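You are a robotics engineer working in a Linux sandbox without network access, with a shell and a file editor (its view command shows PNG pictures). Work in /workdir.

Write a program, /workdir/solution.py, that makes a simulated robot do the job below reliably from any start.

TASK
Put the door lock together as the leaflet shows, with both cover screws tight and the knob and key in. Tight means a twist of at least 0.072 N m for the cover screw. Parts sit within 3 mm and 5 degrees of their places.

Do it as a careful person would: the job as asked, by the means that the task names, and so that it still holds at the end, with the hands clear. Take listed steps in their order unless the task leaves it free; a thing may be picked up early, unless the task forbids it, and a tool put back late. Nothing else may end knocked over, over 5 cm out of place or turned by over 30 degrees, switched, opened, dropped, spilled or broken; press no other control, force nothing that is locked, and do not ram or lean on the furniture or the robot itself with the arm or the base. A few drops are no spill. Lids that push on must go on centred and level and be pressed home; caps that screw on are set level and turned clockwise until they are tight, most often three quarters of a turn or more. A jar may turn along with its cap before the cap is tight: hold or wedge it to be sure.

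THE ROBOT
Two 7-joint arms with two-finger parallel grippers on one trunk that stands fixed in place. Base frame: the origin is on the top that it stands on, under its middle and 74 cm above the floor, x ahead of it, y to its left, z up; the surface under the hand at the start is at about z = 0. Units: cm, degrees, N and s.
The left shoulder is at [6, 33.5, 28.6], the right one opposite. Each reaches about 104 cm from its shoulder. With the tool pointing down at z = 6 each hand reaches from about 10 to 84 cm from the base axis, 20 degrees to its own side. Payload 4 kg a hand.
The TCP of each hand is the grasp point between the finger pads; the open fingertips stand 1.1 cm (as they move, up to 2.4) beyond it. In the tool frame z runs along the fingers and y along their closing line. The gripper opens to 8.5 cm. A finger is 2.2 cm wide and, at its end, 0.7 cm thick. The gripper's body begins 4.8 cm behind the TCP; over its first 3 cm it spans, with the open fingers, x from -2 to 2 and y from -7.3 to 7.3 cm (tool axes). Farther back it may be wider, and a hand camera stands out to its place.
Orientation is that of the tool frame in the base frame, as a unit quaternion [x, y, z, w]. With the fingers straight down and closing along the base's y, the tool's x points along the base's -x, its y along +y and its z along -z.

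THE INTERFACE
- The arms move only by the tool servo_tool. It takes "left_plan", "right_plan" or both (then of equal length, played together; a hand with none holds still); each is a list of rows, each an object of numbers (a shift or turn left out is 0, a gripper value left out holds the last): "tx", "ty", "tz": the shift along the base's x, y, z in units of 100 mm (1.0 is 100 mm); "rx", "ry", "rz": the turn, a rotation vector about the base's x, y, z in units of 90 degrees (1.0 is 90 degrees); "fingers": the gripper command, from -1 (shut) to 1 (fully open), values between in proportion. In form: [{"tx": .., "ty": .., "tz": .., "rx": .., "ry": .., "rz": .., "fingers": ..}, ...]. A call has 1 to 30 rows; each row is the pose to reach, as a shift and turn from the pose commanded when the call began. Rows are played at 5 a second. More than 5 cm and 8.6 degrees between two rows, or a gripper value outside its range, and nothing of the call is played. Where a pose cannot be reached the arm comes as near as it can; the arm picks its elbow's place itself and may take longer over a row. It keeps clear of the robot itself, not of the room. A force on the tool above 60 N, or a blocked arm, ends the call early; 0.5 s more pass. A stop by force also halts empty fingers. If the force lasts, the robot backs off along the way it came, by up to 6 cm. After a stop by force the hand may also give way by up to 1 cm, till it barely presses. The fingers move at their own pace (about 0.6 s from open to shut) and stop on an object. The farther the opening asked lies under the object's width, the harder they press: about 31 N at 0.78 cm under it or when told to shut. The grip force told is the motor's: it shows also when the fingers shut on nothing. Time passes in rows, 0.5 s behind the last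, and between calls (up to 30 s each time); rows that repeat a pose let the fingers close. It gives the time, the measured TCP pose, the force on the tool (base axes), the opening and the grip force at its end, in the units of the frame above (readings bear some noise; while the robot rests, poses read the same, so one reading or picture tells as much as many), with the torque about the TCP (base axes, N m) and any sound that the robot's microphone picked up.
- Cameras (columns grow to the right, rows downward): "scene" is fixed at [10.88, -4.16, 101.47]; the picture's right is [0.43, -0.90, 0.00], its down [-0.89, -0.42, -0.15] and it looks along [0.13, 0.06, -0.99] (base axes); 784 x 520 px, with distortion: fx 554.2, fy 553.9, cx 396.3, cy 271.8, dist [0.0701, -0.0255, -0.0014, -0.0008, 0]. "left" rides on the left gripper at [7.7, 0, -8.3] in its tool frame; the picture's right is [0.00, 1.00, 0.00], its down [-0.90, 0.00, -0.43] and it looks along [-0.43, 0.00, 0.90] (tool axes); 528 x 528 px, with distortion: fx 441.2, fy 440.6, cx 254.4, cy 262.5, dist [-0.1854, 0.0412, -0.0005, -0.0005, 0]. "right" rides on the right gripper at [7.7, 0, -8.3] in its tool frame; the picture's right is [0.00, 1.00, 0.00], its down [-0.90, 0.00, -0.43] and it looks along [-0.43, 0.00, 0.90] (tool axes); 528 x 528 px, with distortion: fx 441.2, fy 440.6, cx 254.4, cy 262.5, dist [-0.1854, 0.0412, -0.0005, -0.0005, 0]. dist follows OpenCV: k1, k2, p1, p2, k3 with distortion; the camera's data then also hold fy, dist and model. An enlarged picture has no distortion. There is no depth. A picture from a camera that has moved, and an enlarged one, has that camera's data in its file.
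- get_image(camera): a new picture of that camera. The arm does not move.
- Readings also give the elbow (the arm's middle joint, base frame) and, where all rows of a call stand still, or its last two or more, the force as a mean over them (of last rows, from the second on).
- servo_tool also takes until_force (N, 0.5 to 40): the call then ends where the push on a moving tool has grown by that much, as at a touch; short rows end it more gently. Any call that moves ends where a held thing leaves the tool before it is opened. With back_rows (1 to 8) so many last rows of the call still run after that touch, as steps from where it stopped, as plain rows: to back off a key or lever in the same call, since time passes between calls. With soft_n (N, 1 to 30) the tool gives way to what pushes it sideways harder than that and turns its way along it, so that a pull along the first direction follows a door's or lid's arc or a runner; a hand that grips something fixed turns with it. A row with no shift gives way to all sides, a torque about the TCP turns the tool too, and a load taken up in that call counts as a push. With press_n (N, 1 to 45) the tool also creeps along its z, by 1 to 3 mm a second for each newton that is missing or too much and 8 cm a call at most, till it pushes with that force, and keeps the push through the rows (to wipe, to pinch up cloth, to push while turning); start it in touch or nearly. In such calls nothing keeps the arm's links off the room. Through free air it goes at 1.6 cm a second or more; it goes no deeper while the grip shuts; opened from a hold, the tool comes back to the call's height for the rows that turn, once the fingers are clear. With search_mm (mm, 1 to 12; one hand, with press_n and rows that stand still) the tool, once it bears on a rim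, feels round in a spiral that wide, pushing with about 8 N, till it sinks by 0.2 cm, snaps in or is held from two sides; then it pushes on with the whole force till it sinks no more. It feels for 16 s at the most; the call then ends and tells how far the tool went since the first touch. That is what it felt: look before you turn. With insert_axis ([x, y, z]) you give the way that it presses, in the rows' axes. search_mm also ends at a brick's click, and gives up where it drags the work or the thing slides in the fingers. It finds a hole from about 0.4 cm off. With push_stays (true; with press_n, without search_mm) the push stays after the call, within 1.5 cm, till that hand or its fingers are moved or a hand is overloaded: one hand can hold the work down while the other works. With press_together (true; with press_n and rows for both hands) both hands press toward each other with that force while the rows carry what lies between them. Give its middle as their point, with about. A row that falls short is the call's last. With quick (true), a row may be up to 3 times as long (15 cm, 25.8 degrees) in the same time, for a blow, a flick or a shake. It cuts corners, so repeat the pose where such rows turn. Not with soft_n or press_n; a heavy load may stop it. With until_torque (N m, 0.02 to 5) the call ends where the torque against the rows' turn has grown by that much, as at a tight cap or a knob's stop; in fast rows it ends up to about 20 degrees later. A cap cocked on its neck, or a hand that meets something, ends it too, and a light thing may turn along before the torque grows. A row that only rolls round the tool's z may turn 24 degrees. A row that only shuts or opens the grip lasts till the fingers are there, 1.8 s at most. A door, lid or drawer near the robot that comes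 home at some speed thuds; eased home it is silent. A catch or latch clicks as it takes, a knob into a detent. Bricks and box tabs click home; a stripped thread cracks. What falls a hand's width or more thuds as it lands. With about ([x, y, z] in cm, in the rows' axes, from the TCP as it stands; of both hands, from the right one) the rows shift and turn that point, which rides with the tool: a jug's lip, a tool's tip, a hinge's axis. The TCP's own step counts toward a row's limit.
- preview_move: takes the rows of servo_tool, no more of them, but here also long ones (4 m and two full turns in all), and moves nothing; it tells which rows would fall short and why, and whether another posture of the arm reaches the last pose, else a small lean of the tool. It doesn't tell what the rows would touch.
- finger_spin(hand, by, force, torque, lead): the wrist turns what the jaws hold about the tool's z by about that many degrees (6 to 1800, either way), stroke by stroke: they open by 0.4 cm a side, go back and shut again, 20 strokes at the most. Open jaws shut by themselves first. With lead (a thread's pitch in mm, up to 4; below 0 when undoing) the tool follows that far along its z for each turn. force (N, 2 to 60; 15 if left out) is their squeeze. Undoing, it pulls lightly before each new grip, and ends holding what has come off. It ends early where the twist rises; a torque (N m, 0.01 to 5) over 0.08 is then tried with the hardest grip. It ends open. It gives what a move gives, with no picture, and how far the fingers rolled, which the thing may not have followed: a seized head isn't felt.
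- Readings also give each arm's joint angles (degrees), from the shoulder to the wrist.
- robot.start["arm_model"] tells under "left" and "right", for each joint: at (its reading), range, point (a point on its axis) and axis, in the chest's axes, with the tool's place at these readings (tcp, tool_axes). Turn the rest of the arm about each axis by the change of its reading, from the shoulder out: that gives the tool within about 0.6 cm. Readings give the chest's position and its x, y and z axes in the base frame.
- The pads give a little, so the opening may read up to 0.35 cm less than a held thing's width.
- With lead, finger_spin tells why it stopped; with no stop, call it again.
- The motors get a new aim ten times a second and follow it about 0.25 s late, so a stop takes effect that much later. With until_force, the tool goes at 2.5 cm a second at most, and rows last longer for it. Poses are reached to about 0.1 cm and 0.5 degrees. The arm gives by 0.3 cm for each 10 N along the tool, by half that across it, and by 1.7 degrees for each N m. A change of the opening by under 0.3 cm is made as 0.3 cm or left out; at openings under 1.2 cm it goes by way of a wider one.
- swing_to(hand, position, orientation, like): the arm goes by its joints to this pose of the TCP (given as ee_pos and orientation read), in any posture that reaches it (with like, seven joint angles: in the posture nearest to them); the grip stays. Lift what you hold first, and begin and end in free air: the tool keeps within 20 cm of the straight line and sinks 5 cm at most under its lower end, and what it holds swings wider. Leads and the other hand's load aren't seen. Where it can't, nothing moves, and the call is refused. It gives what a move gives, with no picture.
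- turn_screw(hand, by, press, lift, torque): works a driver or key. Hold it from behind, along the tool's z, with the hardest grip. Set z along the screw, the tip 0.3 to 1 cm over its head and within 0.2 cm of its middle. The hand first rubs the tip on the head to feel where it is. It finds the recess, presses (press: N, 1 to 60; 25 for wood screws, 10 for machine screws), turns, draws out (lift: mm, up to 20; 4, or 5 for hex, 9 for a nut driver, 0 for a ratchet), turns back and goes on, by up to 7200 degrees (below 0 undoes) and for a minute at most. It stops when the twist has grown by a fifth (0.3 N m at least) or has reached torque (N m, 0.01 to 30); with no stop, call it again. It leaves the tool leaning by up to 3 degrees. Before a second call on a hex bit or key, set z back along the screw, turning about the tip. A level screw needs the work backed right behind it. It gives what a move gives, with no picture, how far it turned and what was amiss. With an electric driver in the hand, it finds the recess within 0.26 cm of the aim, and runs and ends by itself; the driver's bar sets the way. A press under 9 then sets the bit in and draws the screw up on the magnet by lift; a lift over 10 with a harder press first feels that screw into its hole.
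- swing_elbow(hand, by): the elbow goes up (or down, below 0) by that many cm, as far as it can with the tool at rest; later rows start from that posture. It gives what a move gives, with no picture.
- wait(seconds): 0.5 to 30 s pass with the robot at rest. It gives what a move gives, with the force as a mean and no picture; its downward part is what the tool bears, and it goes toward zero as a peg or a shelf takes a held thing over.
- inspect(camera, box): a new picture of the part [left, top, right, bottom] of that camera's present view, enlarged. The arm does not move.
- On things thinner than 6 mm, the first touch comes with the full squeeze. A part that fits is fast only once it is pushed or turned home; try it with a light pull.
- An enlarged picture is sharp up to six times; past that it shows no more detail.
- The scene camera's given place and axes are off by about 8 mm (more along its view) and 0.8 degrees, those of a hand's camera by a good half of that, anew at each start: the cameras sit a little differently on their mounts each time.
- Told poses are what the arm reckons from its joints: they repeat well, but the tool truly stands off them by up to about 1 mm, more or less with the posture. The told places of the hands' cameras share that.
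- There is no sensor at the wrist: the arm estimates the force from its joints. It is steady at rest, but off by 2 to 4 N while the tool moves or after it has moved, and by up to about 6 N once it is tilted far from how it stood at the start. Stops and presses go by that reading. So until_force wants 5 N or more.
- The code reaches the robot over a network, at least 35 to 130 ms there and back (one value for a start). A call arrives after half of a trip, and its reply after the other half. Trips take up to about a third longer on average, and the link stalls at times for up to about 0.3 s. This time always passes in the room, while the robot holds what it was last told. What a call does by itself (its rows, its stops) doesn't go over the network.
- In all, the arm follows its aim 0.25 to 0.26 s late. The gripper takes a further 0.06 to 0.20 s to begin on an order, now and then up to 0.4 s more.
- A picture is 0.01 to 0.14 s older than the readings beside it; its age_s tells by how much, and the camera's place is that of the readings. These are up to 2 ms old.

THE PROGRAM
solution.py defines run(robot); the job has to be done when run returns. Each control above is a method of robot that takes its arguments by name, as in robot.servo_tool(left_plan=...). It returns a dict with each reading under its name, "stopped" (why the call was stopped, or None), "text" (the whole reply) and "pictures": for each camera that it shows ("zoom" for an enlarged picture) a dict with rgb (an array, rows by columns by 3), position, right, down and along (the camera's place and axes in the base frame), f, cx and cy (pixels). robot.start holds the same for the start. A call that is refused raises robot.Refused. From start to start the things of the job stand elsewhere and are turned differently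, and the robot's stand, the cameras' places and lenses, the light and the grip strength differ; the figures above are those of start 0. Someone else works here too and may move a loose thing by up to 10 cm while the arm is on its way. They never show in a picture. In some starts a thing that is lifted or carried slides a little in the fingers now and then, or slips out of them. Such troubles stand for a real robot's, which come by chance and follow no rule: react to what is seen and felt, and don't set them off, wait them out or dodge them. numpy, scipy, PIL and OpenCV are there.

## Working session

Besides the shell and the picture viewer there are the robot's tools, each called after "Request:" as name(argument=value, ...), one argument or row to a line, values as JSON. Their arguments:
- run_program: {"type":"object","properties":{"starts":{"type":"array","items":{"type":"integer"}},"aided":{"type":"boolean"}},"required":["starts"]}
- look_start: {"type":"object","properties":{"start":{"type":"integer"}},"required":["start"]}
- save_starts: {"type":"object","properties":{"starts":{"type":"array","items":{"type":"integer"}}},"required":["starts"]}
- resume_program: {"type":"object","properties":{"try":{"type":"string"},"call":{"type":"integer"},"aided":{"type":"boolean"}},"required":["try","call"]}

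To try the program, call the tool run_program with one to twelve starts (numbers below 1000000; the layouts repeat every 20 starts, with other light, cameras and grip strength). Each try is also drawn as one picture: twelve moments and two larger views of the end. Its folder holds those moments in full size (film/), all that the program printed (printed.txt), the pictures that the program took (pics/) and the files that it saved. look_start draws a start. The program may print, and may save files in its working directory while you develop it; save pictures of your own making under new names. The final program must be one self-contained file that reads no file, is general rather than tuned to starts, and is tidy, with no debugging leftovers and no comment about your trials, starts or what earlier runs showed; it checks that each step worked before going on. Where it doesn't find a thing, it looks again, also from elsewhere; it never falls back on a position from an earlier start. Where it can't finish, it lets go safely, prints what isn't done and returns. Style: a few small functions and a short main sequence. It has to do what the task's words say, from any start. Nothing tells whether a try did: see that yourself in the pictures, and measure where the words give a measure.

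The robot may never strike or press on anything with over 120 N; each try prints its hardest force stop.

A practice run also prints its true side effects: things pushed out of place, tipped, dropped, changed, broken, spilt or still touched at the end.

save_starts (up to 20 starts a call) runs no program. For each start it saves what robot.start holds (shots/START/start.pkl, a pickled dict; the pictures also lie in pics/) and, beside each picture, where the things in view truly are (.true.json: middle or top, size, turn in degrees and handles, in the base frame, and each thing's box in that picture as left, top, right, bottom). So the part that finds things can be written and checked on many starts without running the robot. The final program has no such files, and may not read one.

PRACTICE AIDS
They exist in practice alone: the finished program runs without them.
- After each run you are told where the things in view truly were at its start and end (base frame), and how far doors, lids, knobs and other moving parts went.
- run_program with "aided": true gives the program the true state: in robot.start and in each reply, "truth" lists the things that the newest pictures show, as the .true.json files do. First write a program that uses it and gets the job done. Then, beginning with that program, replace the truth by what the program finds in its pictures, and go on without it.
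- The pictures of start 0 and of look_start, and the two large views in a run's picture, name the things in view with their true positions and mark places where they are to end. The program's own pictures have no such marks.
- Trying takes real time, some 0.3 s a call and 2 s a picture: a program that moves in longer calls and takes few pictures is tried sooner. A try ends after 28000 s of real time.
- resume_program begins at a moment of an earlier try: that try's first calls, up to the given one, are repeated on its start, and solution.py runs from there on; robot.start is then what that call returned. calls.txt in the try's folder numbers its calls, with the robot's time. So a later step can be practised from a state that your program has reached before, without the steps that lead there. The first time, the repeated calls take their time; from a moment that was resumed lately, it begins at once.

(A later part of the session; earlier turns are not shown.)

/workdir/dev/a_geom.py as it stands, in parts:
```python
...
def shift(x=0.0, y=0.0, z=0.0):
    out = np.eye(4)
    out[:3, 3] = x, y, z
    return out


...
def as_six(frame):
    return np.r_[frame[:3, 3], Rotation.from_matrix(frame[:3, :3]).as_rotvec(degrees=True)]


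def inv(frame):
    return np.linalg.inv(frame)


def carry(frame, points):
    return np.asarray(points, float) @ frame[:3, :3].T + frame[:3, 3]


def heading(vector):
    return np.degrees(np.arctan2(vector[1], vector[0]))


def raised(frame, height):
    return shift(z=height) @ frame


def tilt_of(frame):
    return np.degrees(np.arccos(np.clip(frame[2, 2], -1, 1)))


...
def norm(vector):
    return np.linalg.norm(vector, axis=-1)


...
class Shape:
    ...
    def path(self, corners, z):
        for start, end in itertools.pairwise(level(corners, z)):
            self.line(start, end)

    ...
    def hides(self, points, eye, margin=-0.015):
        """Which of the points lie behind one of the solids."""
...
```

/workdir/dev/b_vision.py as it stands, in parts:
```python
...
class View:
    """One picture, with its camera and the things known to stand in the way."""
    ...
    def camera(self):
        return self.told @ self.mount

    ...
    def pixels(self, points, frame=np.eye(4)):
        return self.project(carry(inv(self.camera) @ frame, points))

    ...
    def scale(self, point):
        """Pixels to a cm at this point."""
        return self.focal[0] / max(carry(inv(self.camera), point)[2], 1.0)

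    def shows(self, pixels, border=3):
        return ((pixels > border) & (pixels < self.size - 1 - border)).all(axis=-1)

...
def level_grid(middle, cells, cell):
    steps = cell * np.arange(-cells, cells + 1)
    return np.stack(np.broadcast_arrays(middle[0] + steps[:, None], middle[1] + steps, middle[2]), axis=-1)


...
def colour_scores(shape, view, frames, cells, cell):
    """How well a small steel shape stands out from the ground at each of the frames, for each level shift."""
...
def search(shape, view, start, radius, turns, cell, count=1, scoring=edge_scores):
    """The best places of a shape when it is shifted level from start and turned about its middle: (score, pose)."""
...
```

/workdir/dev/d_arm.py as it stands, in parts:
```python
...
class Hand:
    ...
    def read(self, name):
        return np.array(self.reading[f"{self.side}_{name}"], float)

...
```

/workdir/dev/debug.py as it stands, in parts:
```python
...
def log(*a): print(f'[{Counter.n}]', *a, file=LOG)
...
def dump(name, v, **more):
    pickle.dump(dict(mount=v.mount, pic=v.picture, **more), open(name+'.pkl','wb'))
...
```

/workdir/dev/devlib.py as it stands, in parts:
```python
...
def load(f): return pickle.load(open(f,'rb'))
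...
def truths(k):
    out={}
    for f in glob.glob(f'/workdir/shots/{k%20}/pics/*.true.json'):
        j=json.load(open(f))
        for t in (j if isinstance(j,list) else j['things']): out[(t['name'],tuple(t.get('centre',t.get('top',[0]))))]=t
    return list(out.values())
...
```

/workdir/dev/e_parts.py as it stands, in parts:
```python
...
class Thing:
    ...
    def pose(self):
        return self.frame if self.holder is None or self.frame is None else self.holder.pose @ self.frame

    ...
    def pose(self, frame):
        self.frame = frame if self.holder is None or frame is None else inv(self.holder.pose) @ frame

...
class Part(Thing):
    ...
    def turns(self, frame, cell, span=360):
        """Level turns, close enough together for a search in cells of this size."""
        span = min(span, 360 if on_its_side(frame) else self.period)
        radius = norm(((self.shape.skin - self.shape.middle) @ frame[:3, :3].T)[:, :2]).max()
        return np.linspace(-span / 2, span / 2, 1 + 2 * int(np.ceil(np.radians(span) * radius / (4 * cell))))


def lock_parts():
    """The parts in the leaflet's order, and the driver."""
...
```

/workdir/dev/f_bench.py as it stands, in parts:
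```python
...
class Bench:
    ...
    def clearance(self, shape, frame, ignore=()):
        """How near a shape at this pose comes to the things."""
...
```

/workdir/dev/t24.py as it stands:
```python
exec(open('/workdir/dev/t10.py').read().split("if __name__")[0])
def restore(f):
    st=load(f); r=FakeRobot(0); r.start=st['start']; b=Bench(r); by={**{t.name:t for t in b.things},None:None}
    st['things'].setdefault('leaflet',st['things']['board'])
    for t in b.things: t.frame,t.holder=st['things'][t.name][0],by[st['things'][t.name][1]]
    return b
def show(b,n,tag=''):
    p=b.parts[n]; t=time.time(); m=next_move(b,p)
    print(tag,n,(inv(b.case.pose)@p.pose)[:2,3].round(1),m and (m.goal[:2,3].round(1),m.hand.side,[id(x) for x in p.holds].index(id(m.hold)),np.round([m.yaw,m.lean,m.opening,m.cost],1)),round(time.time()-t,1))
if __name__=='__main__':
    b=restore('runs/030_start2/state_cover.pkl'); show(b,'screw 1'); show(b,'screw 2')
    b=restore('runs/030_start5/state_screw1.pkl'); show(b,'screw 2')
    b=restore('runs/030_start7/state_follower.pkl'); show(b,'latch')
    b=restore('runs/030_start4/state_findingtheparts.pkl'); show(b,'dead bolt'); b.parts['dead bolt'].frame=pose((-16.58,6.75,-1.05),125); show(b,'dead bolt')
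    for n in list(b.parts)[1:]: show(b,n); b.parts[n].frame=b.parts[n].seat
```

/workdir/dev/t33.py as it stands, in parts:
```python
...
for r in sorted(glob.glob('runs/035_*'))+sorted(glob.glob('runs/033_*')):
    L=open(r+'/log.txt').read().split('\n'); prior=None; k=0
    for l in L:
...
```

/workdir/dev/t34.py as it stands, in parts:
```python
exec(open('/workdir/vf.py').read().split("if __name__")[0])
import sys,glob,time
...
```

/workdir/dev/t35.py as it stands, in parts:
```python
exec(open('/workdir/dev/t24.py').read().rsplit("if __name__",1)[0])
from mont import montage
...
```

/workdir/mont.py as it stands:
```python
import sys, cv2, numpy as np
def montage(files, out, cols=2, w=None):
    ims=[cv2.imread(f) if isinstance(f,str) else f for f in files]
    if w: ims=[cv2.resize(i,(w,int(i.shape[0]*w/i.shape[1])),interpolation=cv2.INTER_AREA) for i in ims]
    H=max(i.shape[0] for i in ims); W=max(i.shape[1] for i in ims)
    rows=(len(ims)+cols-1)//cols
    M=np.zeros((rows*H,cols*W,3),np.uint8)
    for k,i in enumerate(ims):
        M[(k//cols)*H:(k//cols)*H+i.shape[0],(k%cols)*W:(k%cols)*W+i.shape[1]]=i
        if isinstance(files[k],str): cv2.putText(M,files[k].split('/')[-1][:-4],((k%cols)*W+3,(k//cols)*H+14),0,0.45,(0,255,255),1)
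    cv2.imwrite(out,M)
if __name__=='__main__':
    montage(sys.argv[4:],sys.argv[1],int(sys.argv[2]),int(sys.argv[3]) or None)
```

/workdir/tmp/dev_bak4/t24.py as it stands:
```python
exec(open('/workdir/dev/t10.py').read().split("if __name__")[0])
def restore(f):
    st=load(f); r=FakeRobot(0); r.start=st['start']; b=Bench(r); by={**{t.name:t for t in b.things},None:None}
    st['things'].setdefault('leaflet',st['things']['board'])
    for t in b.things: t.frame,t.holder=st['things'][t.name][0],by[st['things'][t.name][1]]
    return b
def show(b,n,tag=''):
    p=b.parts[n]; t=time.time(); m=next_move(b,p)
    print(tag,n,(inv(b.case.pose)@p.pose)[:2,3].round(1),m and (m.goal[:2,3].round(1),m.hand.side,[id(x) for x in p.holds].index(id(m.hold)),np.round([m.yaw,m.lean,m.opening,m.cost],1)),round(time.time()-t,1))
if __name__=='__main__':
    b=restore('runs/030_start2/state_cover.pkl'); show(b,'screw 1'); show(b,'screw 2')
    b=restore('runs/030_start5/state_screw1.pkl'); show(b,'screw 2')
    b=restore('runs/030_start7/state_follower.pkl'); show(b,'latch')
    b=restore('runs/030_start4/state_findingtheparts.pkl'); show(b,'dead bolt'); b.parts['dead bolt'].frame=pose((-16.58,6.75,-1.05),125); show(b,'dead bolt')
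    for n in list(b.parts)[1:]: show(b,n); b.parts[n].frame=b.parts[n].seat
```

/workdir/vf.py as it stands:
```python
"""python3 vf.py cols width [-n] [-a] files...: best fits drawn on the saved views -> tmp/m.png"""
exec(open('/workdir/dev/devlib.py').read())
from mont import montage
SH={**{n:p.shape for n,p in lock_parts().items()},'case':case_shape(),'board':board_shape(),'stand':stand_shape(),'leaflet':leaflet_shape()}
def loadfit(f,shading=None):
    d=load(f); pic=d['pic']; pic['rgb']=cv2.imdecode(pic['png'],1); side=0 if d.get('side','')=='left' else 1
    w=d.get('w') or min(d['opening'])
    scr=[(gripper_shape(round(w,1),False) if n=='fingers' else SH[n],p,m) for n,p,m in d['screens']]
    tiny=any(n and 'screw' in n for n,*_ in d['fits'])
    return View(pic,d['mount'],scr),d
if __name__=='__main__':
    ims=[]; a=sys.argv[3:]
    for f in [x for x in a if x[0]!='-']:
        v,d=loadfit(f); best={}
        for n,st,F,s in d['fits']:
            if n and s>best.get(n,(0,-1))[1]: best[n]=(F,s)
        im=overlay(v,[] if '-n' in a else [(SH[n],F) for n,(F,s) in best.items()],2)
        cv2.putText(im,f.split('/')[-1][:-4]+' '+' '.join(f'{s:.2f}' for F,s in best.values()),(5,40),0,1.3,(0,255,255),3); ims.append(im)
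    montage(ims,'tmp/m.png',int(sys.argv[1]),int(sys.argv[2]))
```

View /workdir/tmp/m.png

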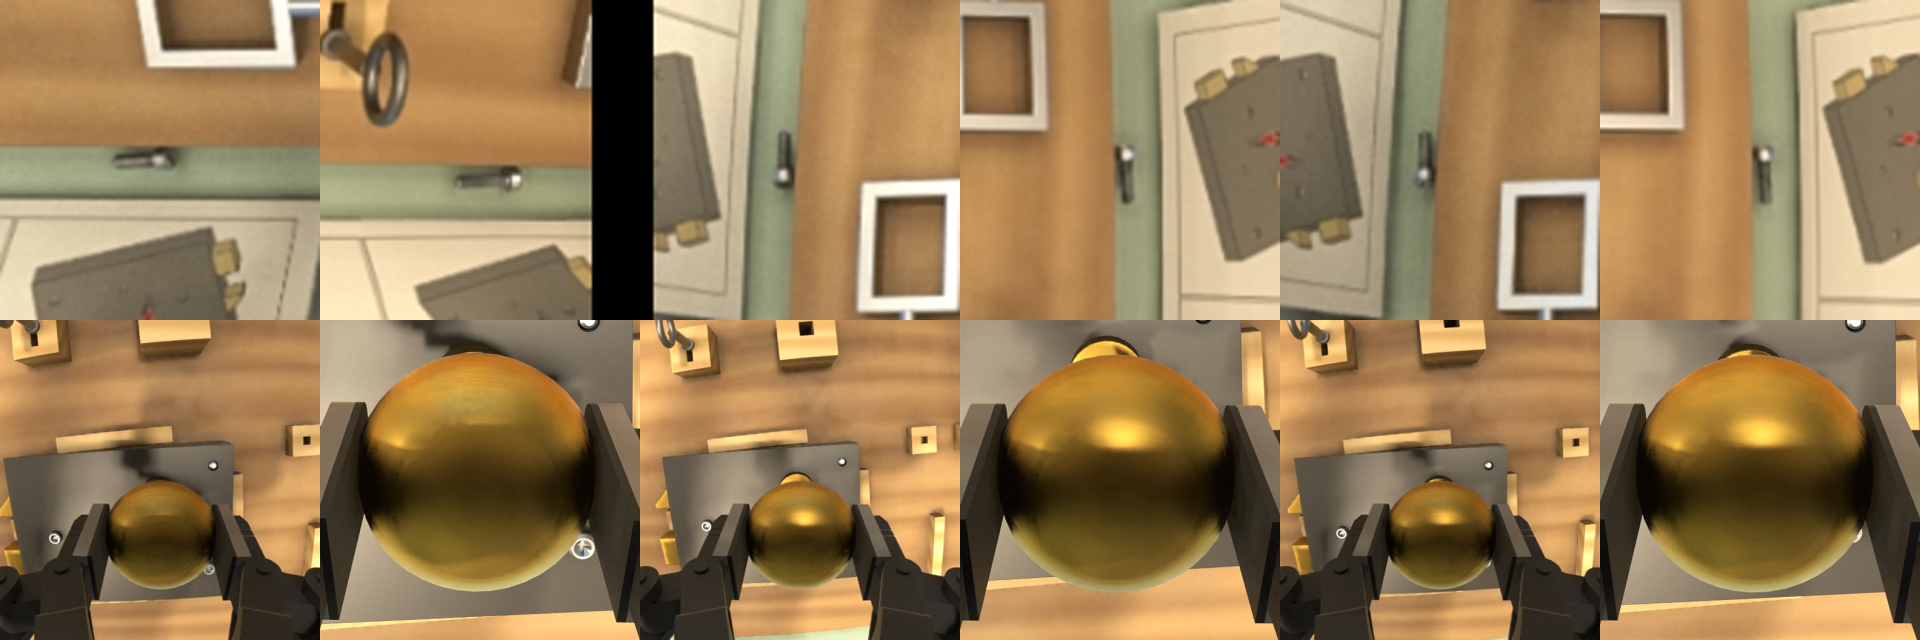

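```bash
cd /workdir && cat > tmp/a.py <<'E'
exec(open('/workdir/dev/devlib.py').read())
for k in range(20):
    T=truths(k); key=[t for t in T if t['name']=='door key'][0]['centre']; c=np.array([round(key[0]-13.7),round((key[1]-4)*2)/2,1])
    o=[]; seen=[]
    for t in T:
        if t['name'] in('cover screw','lock leaflet','dead bolt'):
            p=np.array(t['centre'])-c
            if any(norm(p-q)<.3 for q in seen): continue
            seen.append(p); o.append(f"{t['name'][-4:]} {p[0]:.1f},{p[1]:.1f},{p[2]:.1f} y{t['yaw']:.0f}"+(f" t{t['tilt']:.0f}" if t['name']=='dead bolt' else ''))
    print(k,c[:2],' | '.join(sorted(o)))
print([t for t in T if t['name']=='lock leaflet'][0])
E
python3 tmp/a.py; python3 - <<'E'
import pickle,numpy as np,sys
sys.path.append('/workdir')
exec(open('/workdir/dev/a_geom.py').read())
d=pickle.load(open('/workdir/runs/036_start13/fits/055_ex0.pkl','rb'))
for n,s,F,sh in d['fits']:
    if sh>.5: print(n,as_six(inv(d['case'])@F).round(2),round(sh,2))
print(d['pic']['position'])
E
```

```text
0 [34.  -6.5] bolt -16.0,16.9,0.5 y49 t7 | crew 11.8,-14.7,0.3 y51 | crew 7.4,-9.1,0.3 y35 | flet 29.7,0.0,12.3 y-90
1 [29.  -6.5] bolt -18.2,13.1,0.3 y-140 t25 | crew 15.0,-14.2,0.3 y-30 | crew 5.6,11.5,0.3 y-85 | flet 29.7,0.0,12.3 y-90
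2 [34.  -1.5] bolt -8.4,16.2,0.9 y-130 t0 | crew 13.9,-10.4,0.3 y-117 | crew 17.2,-10.1,0.3 y86
3 [34.  -6.5] bolt -18.0,-2.6,-0.1 y-104 t0 | crew 16.4,-11.6,0.3 y30 | crew 8.5,-14.0,0.3 y40
4 [ 29.  -11.5] bolt -15.3,7.8,0.6 y35 t9 | crew 16.4,-9.2,0.3 y-50 | crew 6.7,-26.3,0.3 y44 | flet 29.7,0.0,12.3 y-90
5 [34.  -6.5] bolt -19.9,-2.2,-0.1 y-175 t0 | crew 14.7,-16.7,0.3 y-14 | crew 4.9,-22.8,0.3 y-79
6 [34.  -6.5] bolt -12.5,18.8,0.9 y177 t0 | crew 14.5,-16.3,0.3 y-79 | crew 17.7,5.9,0.3 y41 | flet 29.7,0.0,12.3 y-90
7 [34.  -6.5] bolt -13.8,10.4,0.9 y101 t0 | crew 12.4,8.3,0.3 y-3 | crew 15.5,-0.1,0.3 y-69 | flet 29.7,0.0,12.3 y-90
8 [29.  -6.5] bolt -18.6,7.3,-0.1 y125 t0 | crew 3.1,-23.5,0.3 y-44 | crew 9.2,-9.5,0.3 y28 | flet 29.7,0.0,12.3 y-90
9 [29.   3.5] bolt -4.1,24.1,0.9 y152 t0 | crew 4.3,-21.6,0.3 y-165 | crew 8.6,-0.3,0.3 y-45
10 [ 34.  -11.5] bolt -10.8,11.0,0.9 y91 t0 | crew 6.3,-21.0,0.3 y-132 | crew 6.6,-25.8,0.3 y-60 | flet 30.3,-2.7,12.3 y-90
11 [34.  -1.5] bolt -11.4,20.8,0.9 y-160 t0 | crew 1.3,11.7,0.3 y-52 | crew 17.5,-9.8,0.3 y-62 | flet 30.2,-11.7,12.3 y-90
12 [ 34.  -16.5] bolt -13.5,25.5,0.9 y161 t0 | crew 9.0,12.7,0.3 y38 | flet 29.7,0.0,12.3 y-90
13 [29.  -1.5] bolt -14.9,13.1,0.3 y-92 t25 | crew 15.1,-17.7,0.3 y-9 | crew 7.1,-23.8,0.3 y79 | flet 30.0,0.1,12.3 y-90
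14 [ 34.  -16.5] bolt -15.0,17.8,0.6 y66 t9 | crew 17.6,1.5,0.3 y2 | crew 19.2,11.8,-0.7 y35 | flet 30.3,-2.9,12.3 y-90
15 [34.  -6.5] bolt -10.3,20.5,0.9 y13 t0 | crew 2.3,-17.4,0.3 y24 | crew 2.6,12.7,0.3 y53 | flet 29.7,0.0,12.3 y-90
16 [29.  -6.5] bolt -10.4,20.5,0.9 y101 t0 | crew 4.4,-26.1,0.3 y-116 | crew 9.6,7.0,0.3 y-63 | flet 29.7,0.0,12.3 y-90
17 [ 34.  -11.5] bolt -8.1,22.7,0.9 y132 t0 | crew 2.8,-26.7,0.3 y179 | crew 7.5,-8.4,0.3 y98 | flet 29.7,0.0,12.3 y-90
18 [34.  -6.5] bolt -12.3,22.2,0.9 y88 t0 | crew 8.4,-8.4,0.3 y122 | crew 9.9,5.0,0.3 y18 | flet 29.7,0.0,12.3 y-90
19 [29.  -1.5] bolt -18.1,9.9,-0.1 y-103 t0 | crew 17.8,-2.3,0.3 y7 | crew 2.6,12.5,0.3 y-75 | flet 29.7,0.0,12.3 y-90
{'name': 'lock leaflet', 'centre': [58.7, -1.5, 13.3], 'size': [42.0, 19.3, 26.5], 'yaw': -90.0, 'tilt': 0, 'foot_top_z': [0.0, 26.5], 'box': [-40, 145, 125, 470]}
latch [-5.620e+00  3.878e+01 -1.000e-02 -1.000e-02  1.000e-02 -9.006e+01] 0.54
latch [-5.630e+00  3.883e+01  1.000e-02  2.170e+00  3.800e+00 -9.035e+01] 0.69
latch [ -5.61  38.83   0.11   3.48   3.72 -90.33] 0.74
latch [ -5.43  38.9   -0.72  13.11  -6.75 -90.93] 0.65
latch [ -5.7   38.91  -0.1    3.92   8.62 -90.03] 0.7
latch [ -5.79  38.84   0.22  -4.49  11.9  -89.93] 0.66
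latch [ -5.59  38.72   0.12  -1.77  -1.61 -90.8 ] 0.64
latch [-5.620e+00  3.884e+01  3.000e-02  2.910e+00  3.910e+00 -9.032e+01] 0.71
latch [ -5.08  39.06  -1.39  14.79  -3.33 -90.41] 0.52
latch [ -5.74  38.93  -0.23   2.8   10.26 -90.02] 0.69
latch [ -5.9   38.9   -0.17  -5.3   15.91 -89.97] 0.79
latch [ -5.65  38.8   -0.14   2.    -0.94 -90.84] 0.65
latch [-5.630e+00  3.878e+01 -5.000e-02 -3.000e-01  1.130e+00 -9.064e+01] 0.64
[32.19 33.08 42.61]
```

```bash
cd /workdir && cat > dev/t36.py <<'E'
"""collect screw sightings -> tmp/screws.pkl"""
exec(open('/workdir/vf.py').read().split("if __name__")[0])
import re
out=[]
for r in sorted(glob.glob('runs/03[0-9]_start*')):
    if not os.path.exists(r+'/log.txt'): continue
    k=int(r.split('start')[1]); T=[np.array(t['centre']) for t in truths(k) if t['name']=='cover screw']
    for l in open(r+'/log.txt'):
        m=re.match(r'\[(\d+)\] examine screw',l)
        if not m: continue
        f=f"{r}/fits/{int(m[1]):03d}_ex0.pkl"
        if not os.path.exists(f): continue
        d=load(f); n,s,F,sh=max(d['fits'],key=lambda x:x[3])
        if tilt_of(F)<40: continue
        mid=carry(F,(0,0,1.1)); dist=min(norm((mid-t)[:2]) for t in T)
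        out.append((f,F,sh,dist,d['pic']['position'][2],'NO' not in l))
pickle.dump(out,open('tmp/screws.pkl','wb'))
print(len(out),sum(o[3]<.7 for o in out),sum(o[3]<.7 and o[4]>30 for o in out),sum(o[3]>.7 and o[5] for o in out),sum(o[3]<.7 and not o[5] for o in out))
def patch(v,F,px=50):
    u=np.arange(-0.8,3.0,1/px); w=np.arange(-1,1,1/px); ax=F[:3,2]; side=np.cross((0,0,1),ax); side/=norm(side)
    P=F[:3,3]+u[None,:,None]*ax+w[:,None,None]*side
    return cv2.remap(v.rgb,v.pixels(P).astype(np.float32),None,cv2.INTER_LINEAR)
pos=[o for o in out if o[3]<.7 and o[4]>30][::2][:40]; neg=sorted([o for o in out if o[3]>.7 and o[4]>30],key=lambda o:-o[2])[:50]
ims=[]
for o in pos+neg:
    v,d=loadfit(o[0]); im=cv2.cvtColor(patch(v,o[1]),cv2.COLOR_RGB2BGR); cv2.putText(im,'%.2f'%o[2],(2,14),0,.5,(0,255,0) if o[3]<.7 else (0,0,255),2); ims.append(im)
ims+=[ims[0]*0]*(-len(ims)%10)
cv2.imwrite('tmp/m.png',np.vstack([np.hstack(ims[i:i+10]) for i in range(0,len(ims),10)]))
E
sed -i '2a import os' dev/t36.py; python3 dev/t36.py
```

```text
657 171 92 117 8
```

View /workdir/tmp/m.png

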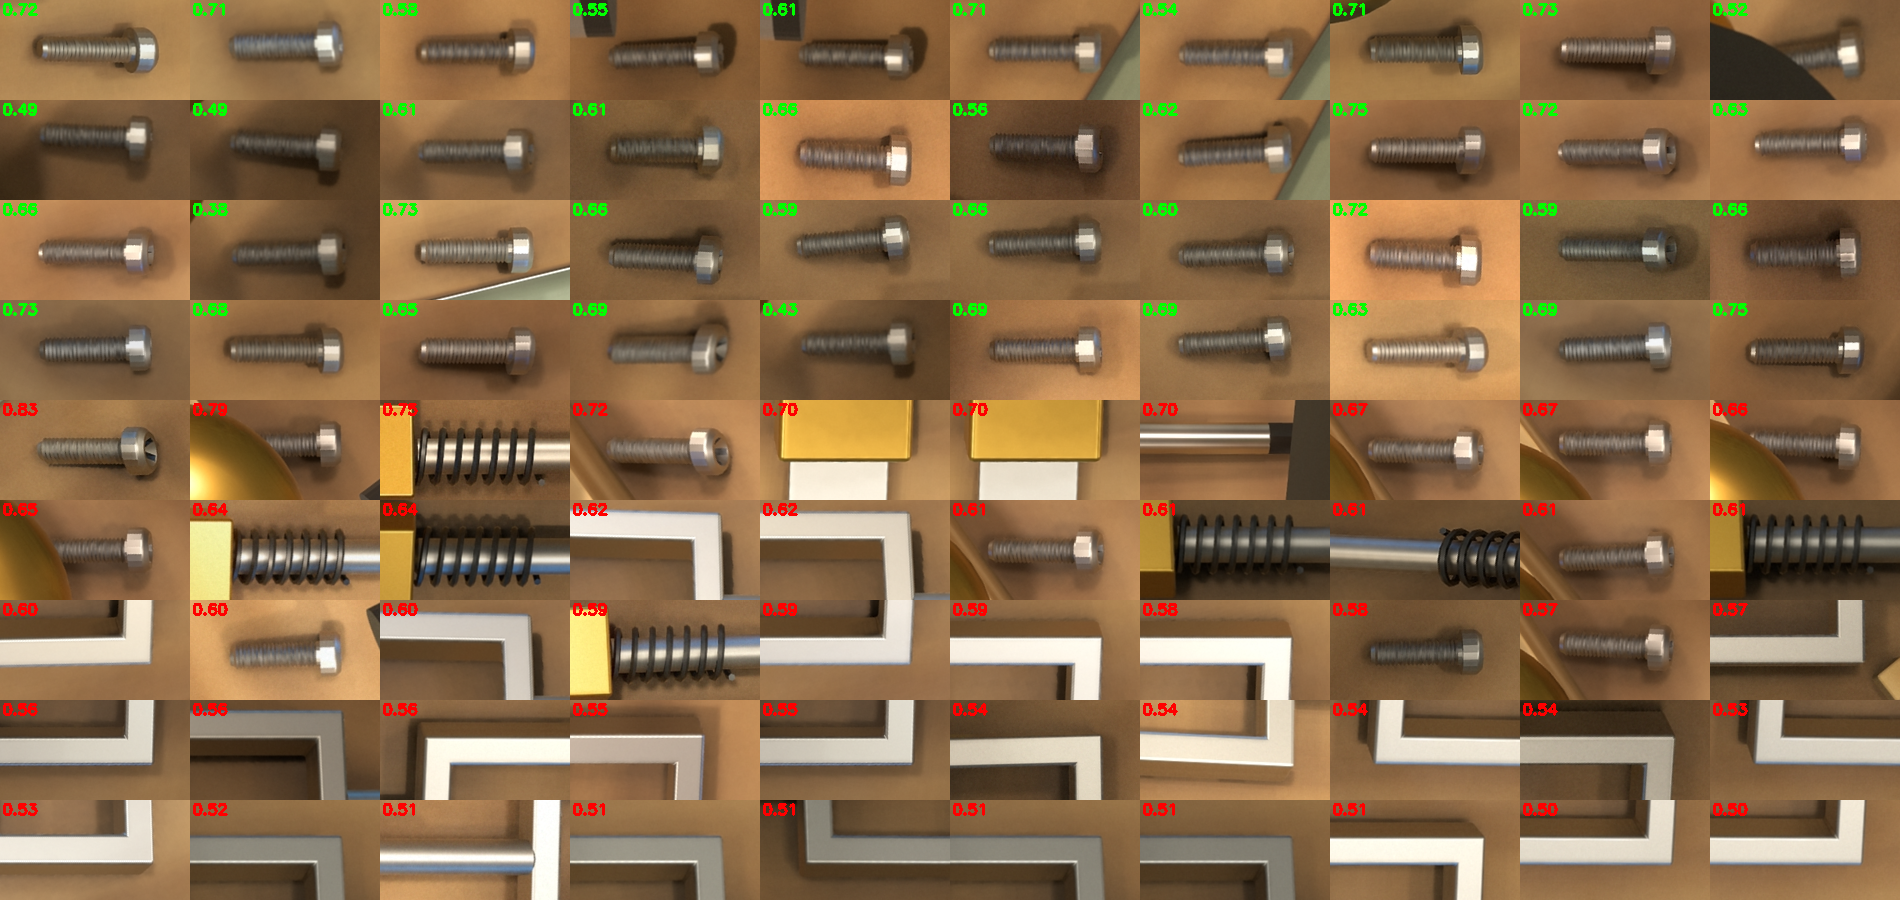

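```bash
cd /workdir && cat > dev/t37.py <<'E'
exec(open('/workdir/vf.py').read().split("if __name__")[0])
import time,os
from PIL import Image
def picture(f):
    j=json.load(open(f+'.json')); j={k:(np.array(v) if isinstance(v,list) else v) for k,v in j.items()}
    j['rgb']=cv2.cvtColor(cv2.imread(f+'.png'),cv2.COLOR_BGR2RGB); return j
LW,C0,MIX=float(os.environ.get('LW',14)),float(os.environ.get('C0',60)),float(os.environ.get('MIX',0.7))
def new_scores(shape, view, frames, cells, cell):
    middle, eye, rim = carry(frames[0], shape.middle), view.camera[:3, 3], int((shape.radius + 0.6) / cell)
    pixels, patch = view.pixels(level_grid(middle, cells + rim, cell)), level_grid(middle, rim, cell)
    sharp = cv2.blur(view.rgb, (max(1, round(cell * view.scale(middle))) | 1,) * 2)
    rgb = cv2.remap(sharp, pixels.astype(np.float32), None, cv2.INTER_LINEAR, borderMode=cv2.BORDER_REPLICATE)
    light = np.float32(rgb.mean(axis=2, keepdims=True) + 15)
    tint, scores = np.dstack([rgb / light * 100, LW * np.log(light)]), []
    for frame in frames:
        spots = carry(inv(frame), patch.reshape(-1, 3))
        inside, close, around = (shape.hides(spots, carry(inv(frame), eye), margin) for margin in (-0.03, 0.1, 0.42))
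        x, y = ((patch - middle).reshape(-1, 3) @ pose(yaw=heading(frame[:, 2]))[:3, :2]).T
        sides = [x > 1, x < -1, (abs(x) < 1) & (y > 0), (abs(x) < 1) & (y < 0)]
        own, *others = (cv2.filter2D(tint, -1, np.float32(area / area.sum()).reshape(patch.shape[:2]))
                        for area in [inside, *(side & around & ~close for side in sides)])
        odd = np.array([((own - other) ** 2).sum(axis=2) for other in others]); odd = odd / (odd + C0)
        scores.append((MIX * odd.min(axis=0) + (1 - MIX) * odd.mean(axis=0)) * np.clip((60 - own[..., 0] + own[..., 2]) / 25, 0, 1))
    return (np.array(scores) * view.shows(pixels))[:, rim:-rim, rim:-rim]
P=lock_parts()['screw 1']
if __name__=='__main__':
    out=load('tmp/screws.pkl'); R=[]
    for f,F,sh,dist,z,ok in out[::2]:
        v,d=loadfit(f); o=[]
        for sc in (colour_scores,new_scores):
            (s,near),=search(P.shape,v,F,0.4,[-8,0,8],0.08,1,sc); o.append(s)
        R.append((dist<.7,z>30,sh,*o))
    R=np.array(R,float); pos=R[:,0]>0
    for k,n in ((2,'share'),(3,'old'),(4,'new')):
        print(n,'pos',np.percentile(R[pos,k],[0,3,10,25,50]).round(2),'neg',np.percentile(R[~pos,k],[50,75,80,85,90]).round(2))
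    def patch(v,F,px=50):
        u=np.arange(-0.8,3.0,1/px); w=np.arange(-1,1,1/px); ax=F[:3,2]; side=np.cross((0,0,1),ax); side/=norm(side)
        Q=F[:3,3]+u[None,:,None]*ax+w[:,None,None]*side
        return cv2.remap(v.rgb,v.pixels(Q).astype(np.float32),None,cv2.INTER_LINEAR)
    ims=[]
    for i in [*[i for i in np.argsort(R[:,4]) if pos[i]][:10],*[i for i in np.argsort(-R[:,4]) if not pos[i]][10:70]]:
        o=out[::2][i]; v,d=loadfit(o[0]); im=cv2.cvtColor(patch(v,o[1]),cv2.COLOR_RGB2BGR); cv2.putText(im,'%.2f s%.2f o%.2f'%(R[i,4],R[i,2],R[i,3]),(2,14),0,.5,(0,255,0) if pos[i] else (0,0,255),2); ims.append(im)
    cv2.imwrite('tmp/m.png',np.vstack([np.hstack(ims[i:i+10]) for i in range(0,len(ims),10)]))
E
time python3 dev/t37.py
```

```text
share pos [0.   0.44 0.52 0.6  0.67] neg [0.38 0.52 0.57 0.64 0.69]
old pos [0.46 0.58 0.67 0.75 0.81] neg [0.71 0.75 0.78 0.83 0.86]
new pos [0.65 0.68 0.81 0.9  0.91] neg [0.91 0.93 0.94 0.95 0.95]
real	0m30.178s
user	0m29.327s
sys	0m0.608s
```

View /workdir/tmp/m.png

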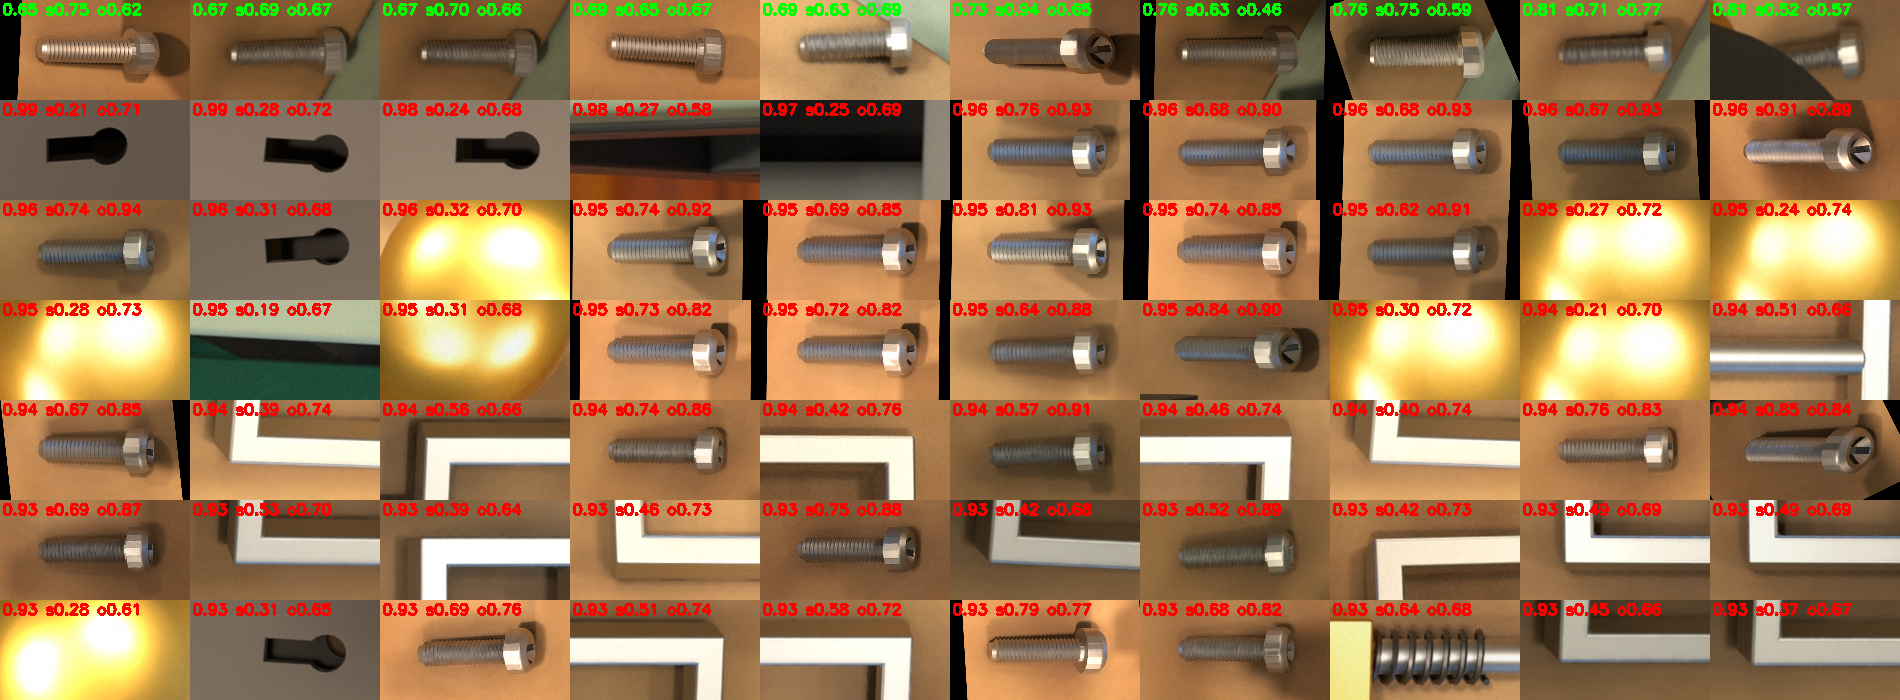

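```bash
cd /workdir && python3 - <<'E'
s=open('dev/t37.py').read()
i=s.index("        sides = ["); j=s.index("    return (np.array(scores)")
s=s[:i]+'''        sides = [(abs(y) < 0.25) & (x > 0), (abs(y) < 0.25) & (x < 0), (abs(x) < 1) & (y > 0), (abs(x) < 1) & (y < 0)]
        own, *others = (cv2.filter2D(tint, -1, np.float32(area / area.sum()).reshape(patch.shape[:2]))
                        for area in [inside, *(side & around & ~close for side in sides)])
        odd = ((own - np.array(others)) ** 2).sum(axis=3)
        least = odd.min(axis=0)
        scores.append(least / (least + C0 + MIX * odd[2:].min(axis=0)) * (1 + MIX) * np.clip((60 - own[..., 0] + own[..., 2]) / 25, 0, 1))
'''+s[j:]
s=s.replace("'MIX',0.7","'MIX',0.3").replace("'C0',60","'C0',30")
s=s.replace("(s,near),=search(P.shape,v,F,0.4,[-8,0,8],0.08,1,sc); o.append(s)","(s,near),=search(P.shape,v,F,0.08,[0],0.08,1,sc); o.append(s)")
s=s.replace("R=np.array(R,float); pos=R[:,0]>0","R=np.array(R,float); pos=(R[:,0]>0)|((R[:,3]>.76)&(R[:,2]>.5)&(R[:,4]>.7)); Q=np.sqrt(R[:,2]*R[:,4].clip(0)); R=np.c_[R,Q]")
s=s.replace("(4,'new'))","(4,'new'),(5,'both'))").replace("[50,75,80,85,90]","[50,75,90,97,100]")
s=s.replace("np.argsort(R[:,4]) if pos[i]][:10]","np.argsort(R[:,5]) if pos[i]][:20]").replace("np.argsort(-R[:,4]) if not pos[i]][10:70]","np.argsort(-R[:,5]) if not pos[i]][:30]")
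open('dev/t37.py','w').write(s)
E
time python3 dev/t37.py
```

```text
share pos [0.   0.47 0.54 0.61 0.68] neg [0.36 0.42 0.5  0.61 0.76]
old pos [0.48 0.56 0.7  0.77 0.82] neg [0.67 0.71 0.73 0.76 0.81]
new pos [0.57 0.62 0.9  0.95 0.97] neg [nan nan nan nan nan]
both pos [0.   0.63 0.68 0.75 0.8 ] neg [nan nan nan nan nan]/workdir/dev/t37.py:20: RuntimeWarning: invalid value encountered in divide
  own, *others = (cv2.filter2D(tint, -1, np.float32(area / area.sum()).reshape(patch.shape[:2]))

real	0m16.546s
user	0m15.799s
sys	0m0.660s
```

View /workdir/tmp/m.png

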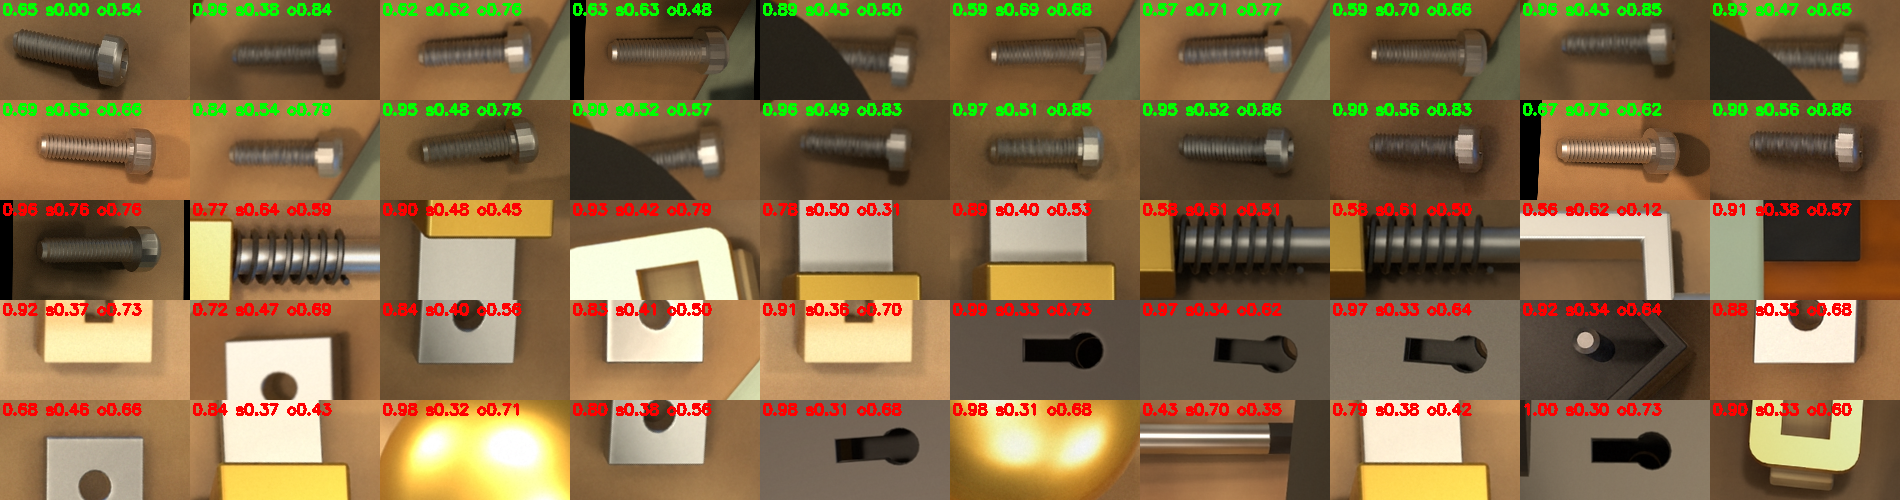

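```bash
cd /workdir && cat > dev/t38.py <<'E'
exec(open('/workdir/dev/t37.py').read().rsplit("if __name__",1)[0])
exec(open('/workdir/dev/t24.py').read().rsplit("if __name__",1)[0])
def both(*a): return np.nan_to_num(new_scores(*a))*.5+.5*colour_scores(*a)
for r in sorted(glob.glob('runs/03[56]_start*')):
    k=int(r.split('start')[1]); T=[]
    for t in truths(k):
        if t['name']=='cover screw' and all(norm(np.array(t['centre'])-q)>.3 for q in T): T.append(np.array(t['centre']))
    st=load(r+'/state_findingtheparts.pkl'); b=restore(r+'/state_findingtheparts.pkl')
    L=[f for f in sorted(glob.glob(r+'/pics/*t.json')) if json.load(open(f))['position'][2]>40 and '000_' not in f][1:4:2]
    for f in L:
        v=View(picture(f[:-5]),st['mounts']['right' in f][0]); o=[]
        vis=[t for t in T if v.shows(v.pixels(t[None])[0],8) and max(abs((t-v.camera[:3,3])[:2]))<23]
        for sc in (colour_scores,new_scores,both):
            rest=P.rests[0]; off=v.camera[:2,3]-carry(rest,P.shape.middle)[:2]
            C=search(P.shape,v,shift(*off,1)@rest,24,P.turns(rest,.125),.125,40,lambda *a: np.nan_to_num(sc(*a)))
            C=[(s,F) for s,F in C if b.clearance(P.shape,raised(F,.3),[b.parts['screw 1'],b.parts['screw 2'],b.leaflet])>-0.1]
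            o.append(' '.join(next((f'{i}:{s:.2f}' for i,(s,F) in enumerate(C) if norm((carry(F,P.shape.middle)-t)[:2])<.9),'--') for t in vis))
        print(f[5:-5].replace('/pics',''),' | '.join(o))
E
time python3 dev/t38.py 2>&1 | grep -v Warn
```

```text
035_start10/050_left  |  | 
035_start10/096_right  |  | 
035_start11/049_left 6:0.62 0:0.84 | -- 4:0.96 | 9:0.69 0:0.90
035_start11/090_right 1:0.62 0:0.81 | -- 8:0.94 | 2:0.73 0:0.87
035_start12/016_left  |  | 
035_start12/069_left 0:0.79 | 26:0.93 | 0:0.86
035_start4/051_left  |  | 
035_start4/093_right 0:0.80 | 2:0.96 | 0:0.88
035_start5/049_left  |  | 
035_start5/093_right 2:0.65 0:0.84 | -- 9:0.95 | 2:0.78 0:0.90
035_start6/051_left 11:0.56 | -- | 6:0.69
035_start6/089_right 0:0.82 -- | 5:0.97 -- | 0:0.90 7:0.64
035_start7/050_left 1:0.82 0:0.86 | 11:0.95 4:0.97 | 1:0.88 0:0.91
035_start7/080_right 1:0.79 0:0.81 | 17:0.95 -- | 1:0.84 0:0.87
035_start8/050_left  |  | 
035_start8/337_left  |  | 
036_start11/049_left 7:0.61 0:0.84 | -- 4:0.96 | 9:0.69 0:0.90
036_start11/088_right 2:0.60 0:0.81 | -- 5:0.94 | 2:0.73 0:0.86
036_start13/051_left  |  | 
036_start13/091_right 0:0.81 1:0.74 | -- -- | 0:0.88 1:0.84
036_start14/016_left  |  | 
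036_start14/068_left -- | -- | --
036_start15/050_left 0:0.88 | 1:0.95 | 0:0.92
036_start15/085_right 1:0.84 0:0.92 | 8:0.95 3:0.97 | 1:0.87 0:0.94
036_start2/050_left 4:0.63 0:0.80 | 12:0.95 9:0.95 | 4:0.76 0:0.87
036_start2/087_right 7:0.55 1:0.65 | -- -- | 16:0.66 11:0.68
036_start4/051_left  |  | 
036_start4/091_right 0:0.80 | 4:0.96 | 0:0.88
036_start5/049_left  |  | 
036_start5/088_right 2:0.61 0:0.83 | -- 9:0.95 | 2:0.76 0:0.89
036_start9/051_left 0:0.82 | 11:0.95 | 0:0.88
036_start9/090_right 0:0.86 1:0.82 | -- -- | 0:0.91 1:0.87
real	5m26.826s
user	5m21.373s
sys	0m2.125s
```

```bash
cd /workdir && cat > dev/t39.py <<'E'
exec(open('/workdir/dev/t37.py').read().rsplit("if __name__",1)[0])
exec(open('/workdir/dev/t24.py').read().rsplit("if __name__",1)[0])
from scipy.ndimage import median_filter
LW=float(os.environ.get('LW',8)); C0=float(os.environ.get('C0',60))
def line_scores(shape, view, frames, cells, cell):
    middle, eye, rim = carry(frames[0], shape.middle), view.camera[:3, 3], int((shape.radius + 0.6) / cell)
    pixels, patch = view.pixels(level_grid(middle, cells + rim, cell)), level_grid(middle, rim, cell)
    sharp = cv2.blur(view.rgb, (max(1, round(cell * view.scale(middle))) | 1,) * 2)
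    rgb = cv2.remap(sharp, pixels.astype(np.float32), None, cv2.INTER_LINEAR, borderMode=cv2.BORDER_REPLICATE)
    light = rgb.mean(axis=2, keepdims=True) + 15
    tint = np.float32(np.dstack([rgb / light * 100, LW * np.log(light)]))
    grounds = [np.dstack([median_filter(layer, size, mode="nearest") for layer in tint.transpose(2,0,1)]) for size in ((round(6 / cell), 1), (1, round(6 / cell)))]
    if SQ: grounds.append(cv2.medianBlur(np.uint8(tint.clip(0,255)), round(2 / cell) | 1))
    odd = norm(tint - grounds).min(axis=0) ** 2
    grey = np.clip((60 - tint[..., 0] + tint[..., 2]) / 25, 0, 1)
    odd, scores = grey * odd / (odd + C0), []
    for frame in frames:
        inside, close, around = (shape.hides(carry(inv(frame), patch.reshape(-1, 3)), carry(inv(frame), eye), margin)
                                 .reshape(patch.shape[:2]) for margin in (-0.03, 0.1, 0.5))
        ring = around & ~close
        scores.append(cv2.filter2D(odd, -1, np.float32(inside / inside.sum() - 1.3 * ring / ring.sum())))
    return (np.array(scores) * view.shows(pixels))[:, rim:-rim, rim:-rim]
if __name__=='__main__':
  for f in '035_start11/049_left 035_start5/093_right 035_start6/051_left 035_start6/089_right 036_start14/068_left 036_start14/102_right 036_start2/050_left 036_start2/087_right 036_start13/091_right 036_start15/085_right'.split():
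    r='runs/'+f.split('/')[0]; k=int(r.split('start')[1]); T=[]; f=r+'/pics/'+f.split('/')[1]
    for t in truths(k):
        if t['name']=='cover screw' and all(norm(np.array(t['centre'])-q)>.3 for q in T): T.append(np.array(t['centre']))
    st=load(r+'/state_findingtheparts.pkl'); b=restore(r+'/state_findingtheparts.pkl')
    v=View(picture(f),st['mounts']['right' in f][0]); o=[]
    vis=[t for t in T if v.shows(v.pixels(t[None])[0],8) and max(abs((t-v.camera[:3,3])[:2]))<23]
    for SQ,LW,C0 in ((1,8,60),(0,8,60),(1,16,60),(1,16,30)):
        rest=P.rests[0]; off=v.camera[:2,3]-carry(rest,P.shape.middle)[:2]; t0=time.time()
        C=search(P.shape,v,shift(*off,1)@rest,24,P.turns(rest,.125),.125,16,line_scores); t0=time.time()-t0
        C=[(s,F) for s,F in C if b.clearance(P.shape,raised(F,.3),[b.parts['screw 1'],b.parts['screw 2'],b.leaflet])>-0.1]
        o.append(' '.join(next((f'{i}:{s:.2f}' for i,(s,F) in enumerate(C) if norm((carry(F,P.shape.middle)-t)[:2])<1.0),'--') for t in vis))
    print(f[5:].replace('/pics',''),' | '.join(o),round(t0,1))
E
time python3 dev/t39.py 2>&1 | grep -v Warn
```

```text
035_start11/049_left 7:0.62 0:0.86 | 6:0.62 0:0.85 | 7:0.62 0:0.85 | 2:0.69 0:0.88 1.2
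035_start5/093_right 1:0.64 0:0.83 | 1:0.62 0:0.83 | 1:0.64 0:0.83 | 1:0.70 0:0.87 1.2
035_start6/051_left 3:0.65 | 0:0.68 | 2:0.66 | 0:0.73 1.2
035_start6/089_right 0:0.81 -- | 0:0.80 -- | 0:0.82 -- | 0:0.84 -- 1.2
036_start14/068_left 5:0.43 | 1:0.59 | 5:0.48 | 1:0.57 1.2
036_start14/102_right 9:0.50 10:0.49 | 8:0.54 2:0.66 | 10:0.52 9:0.55 | 7:0.60 1:0.66 1.2
036_start2/050_left 8:0.57 0:0.78 | 4:0.59 0:0.78 | 5:0.58 0:0.79 | 2:0.67 0:0.82 1.0
036_start2/087_right 10:0.52 4:0.64 | 9:0.54 2:0.64 | 10:0.53 3:0.64 | 4:0.61 1:0.68 1.2
036_start13/091_right 0:0.81 1:0.74 | 0:0.82 1:0.75 | 0:0.81 1:0.74 | 0:0.85 1:0.78 1.1
036_start15/085_right 1:0.83 0:0.92 | 1:0.83 0:0.92 | 1:0.83 0:0.92 | 1:0.87 0:0.94 1.2
real	0m51.986s
user	0m50.966s
sys	0m0.842s
```

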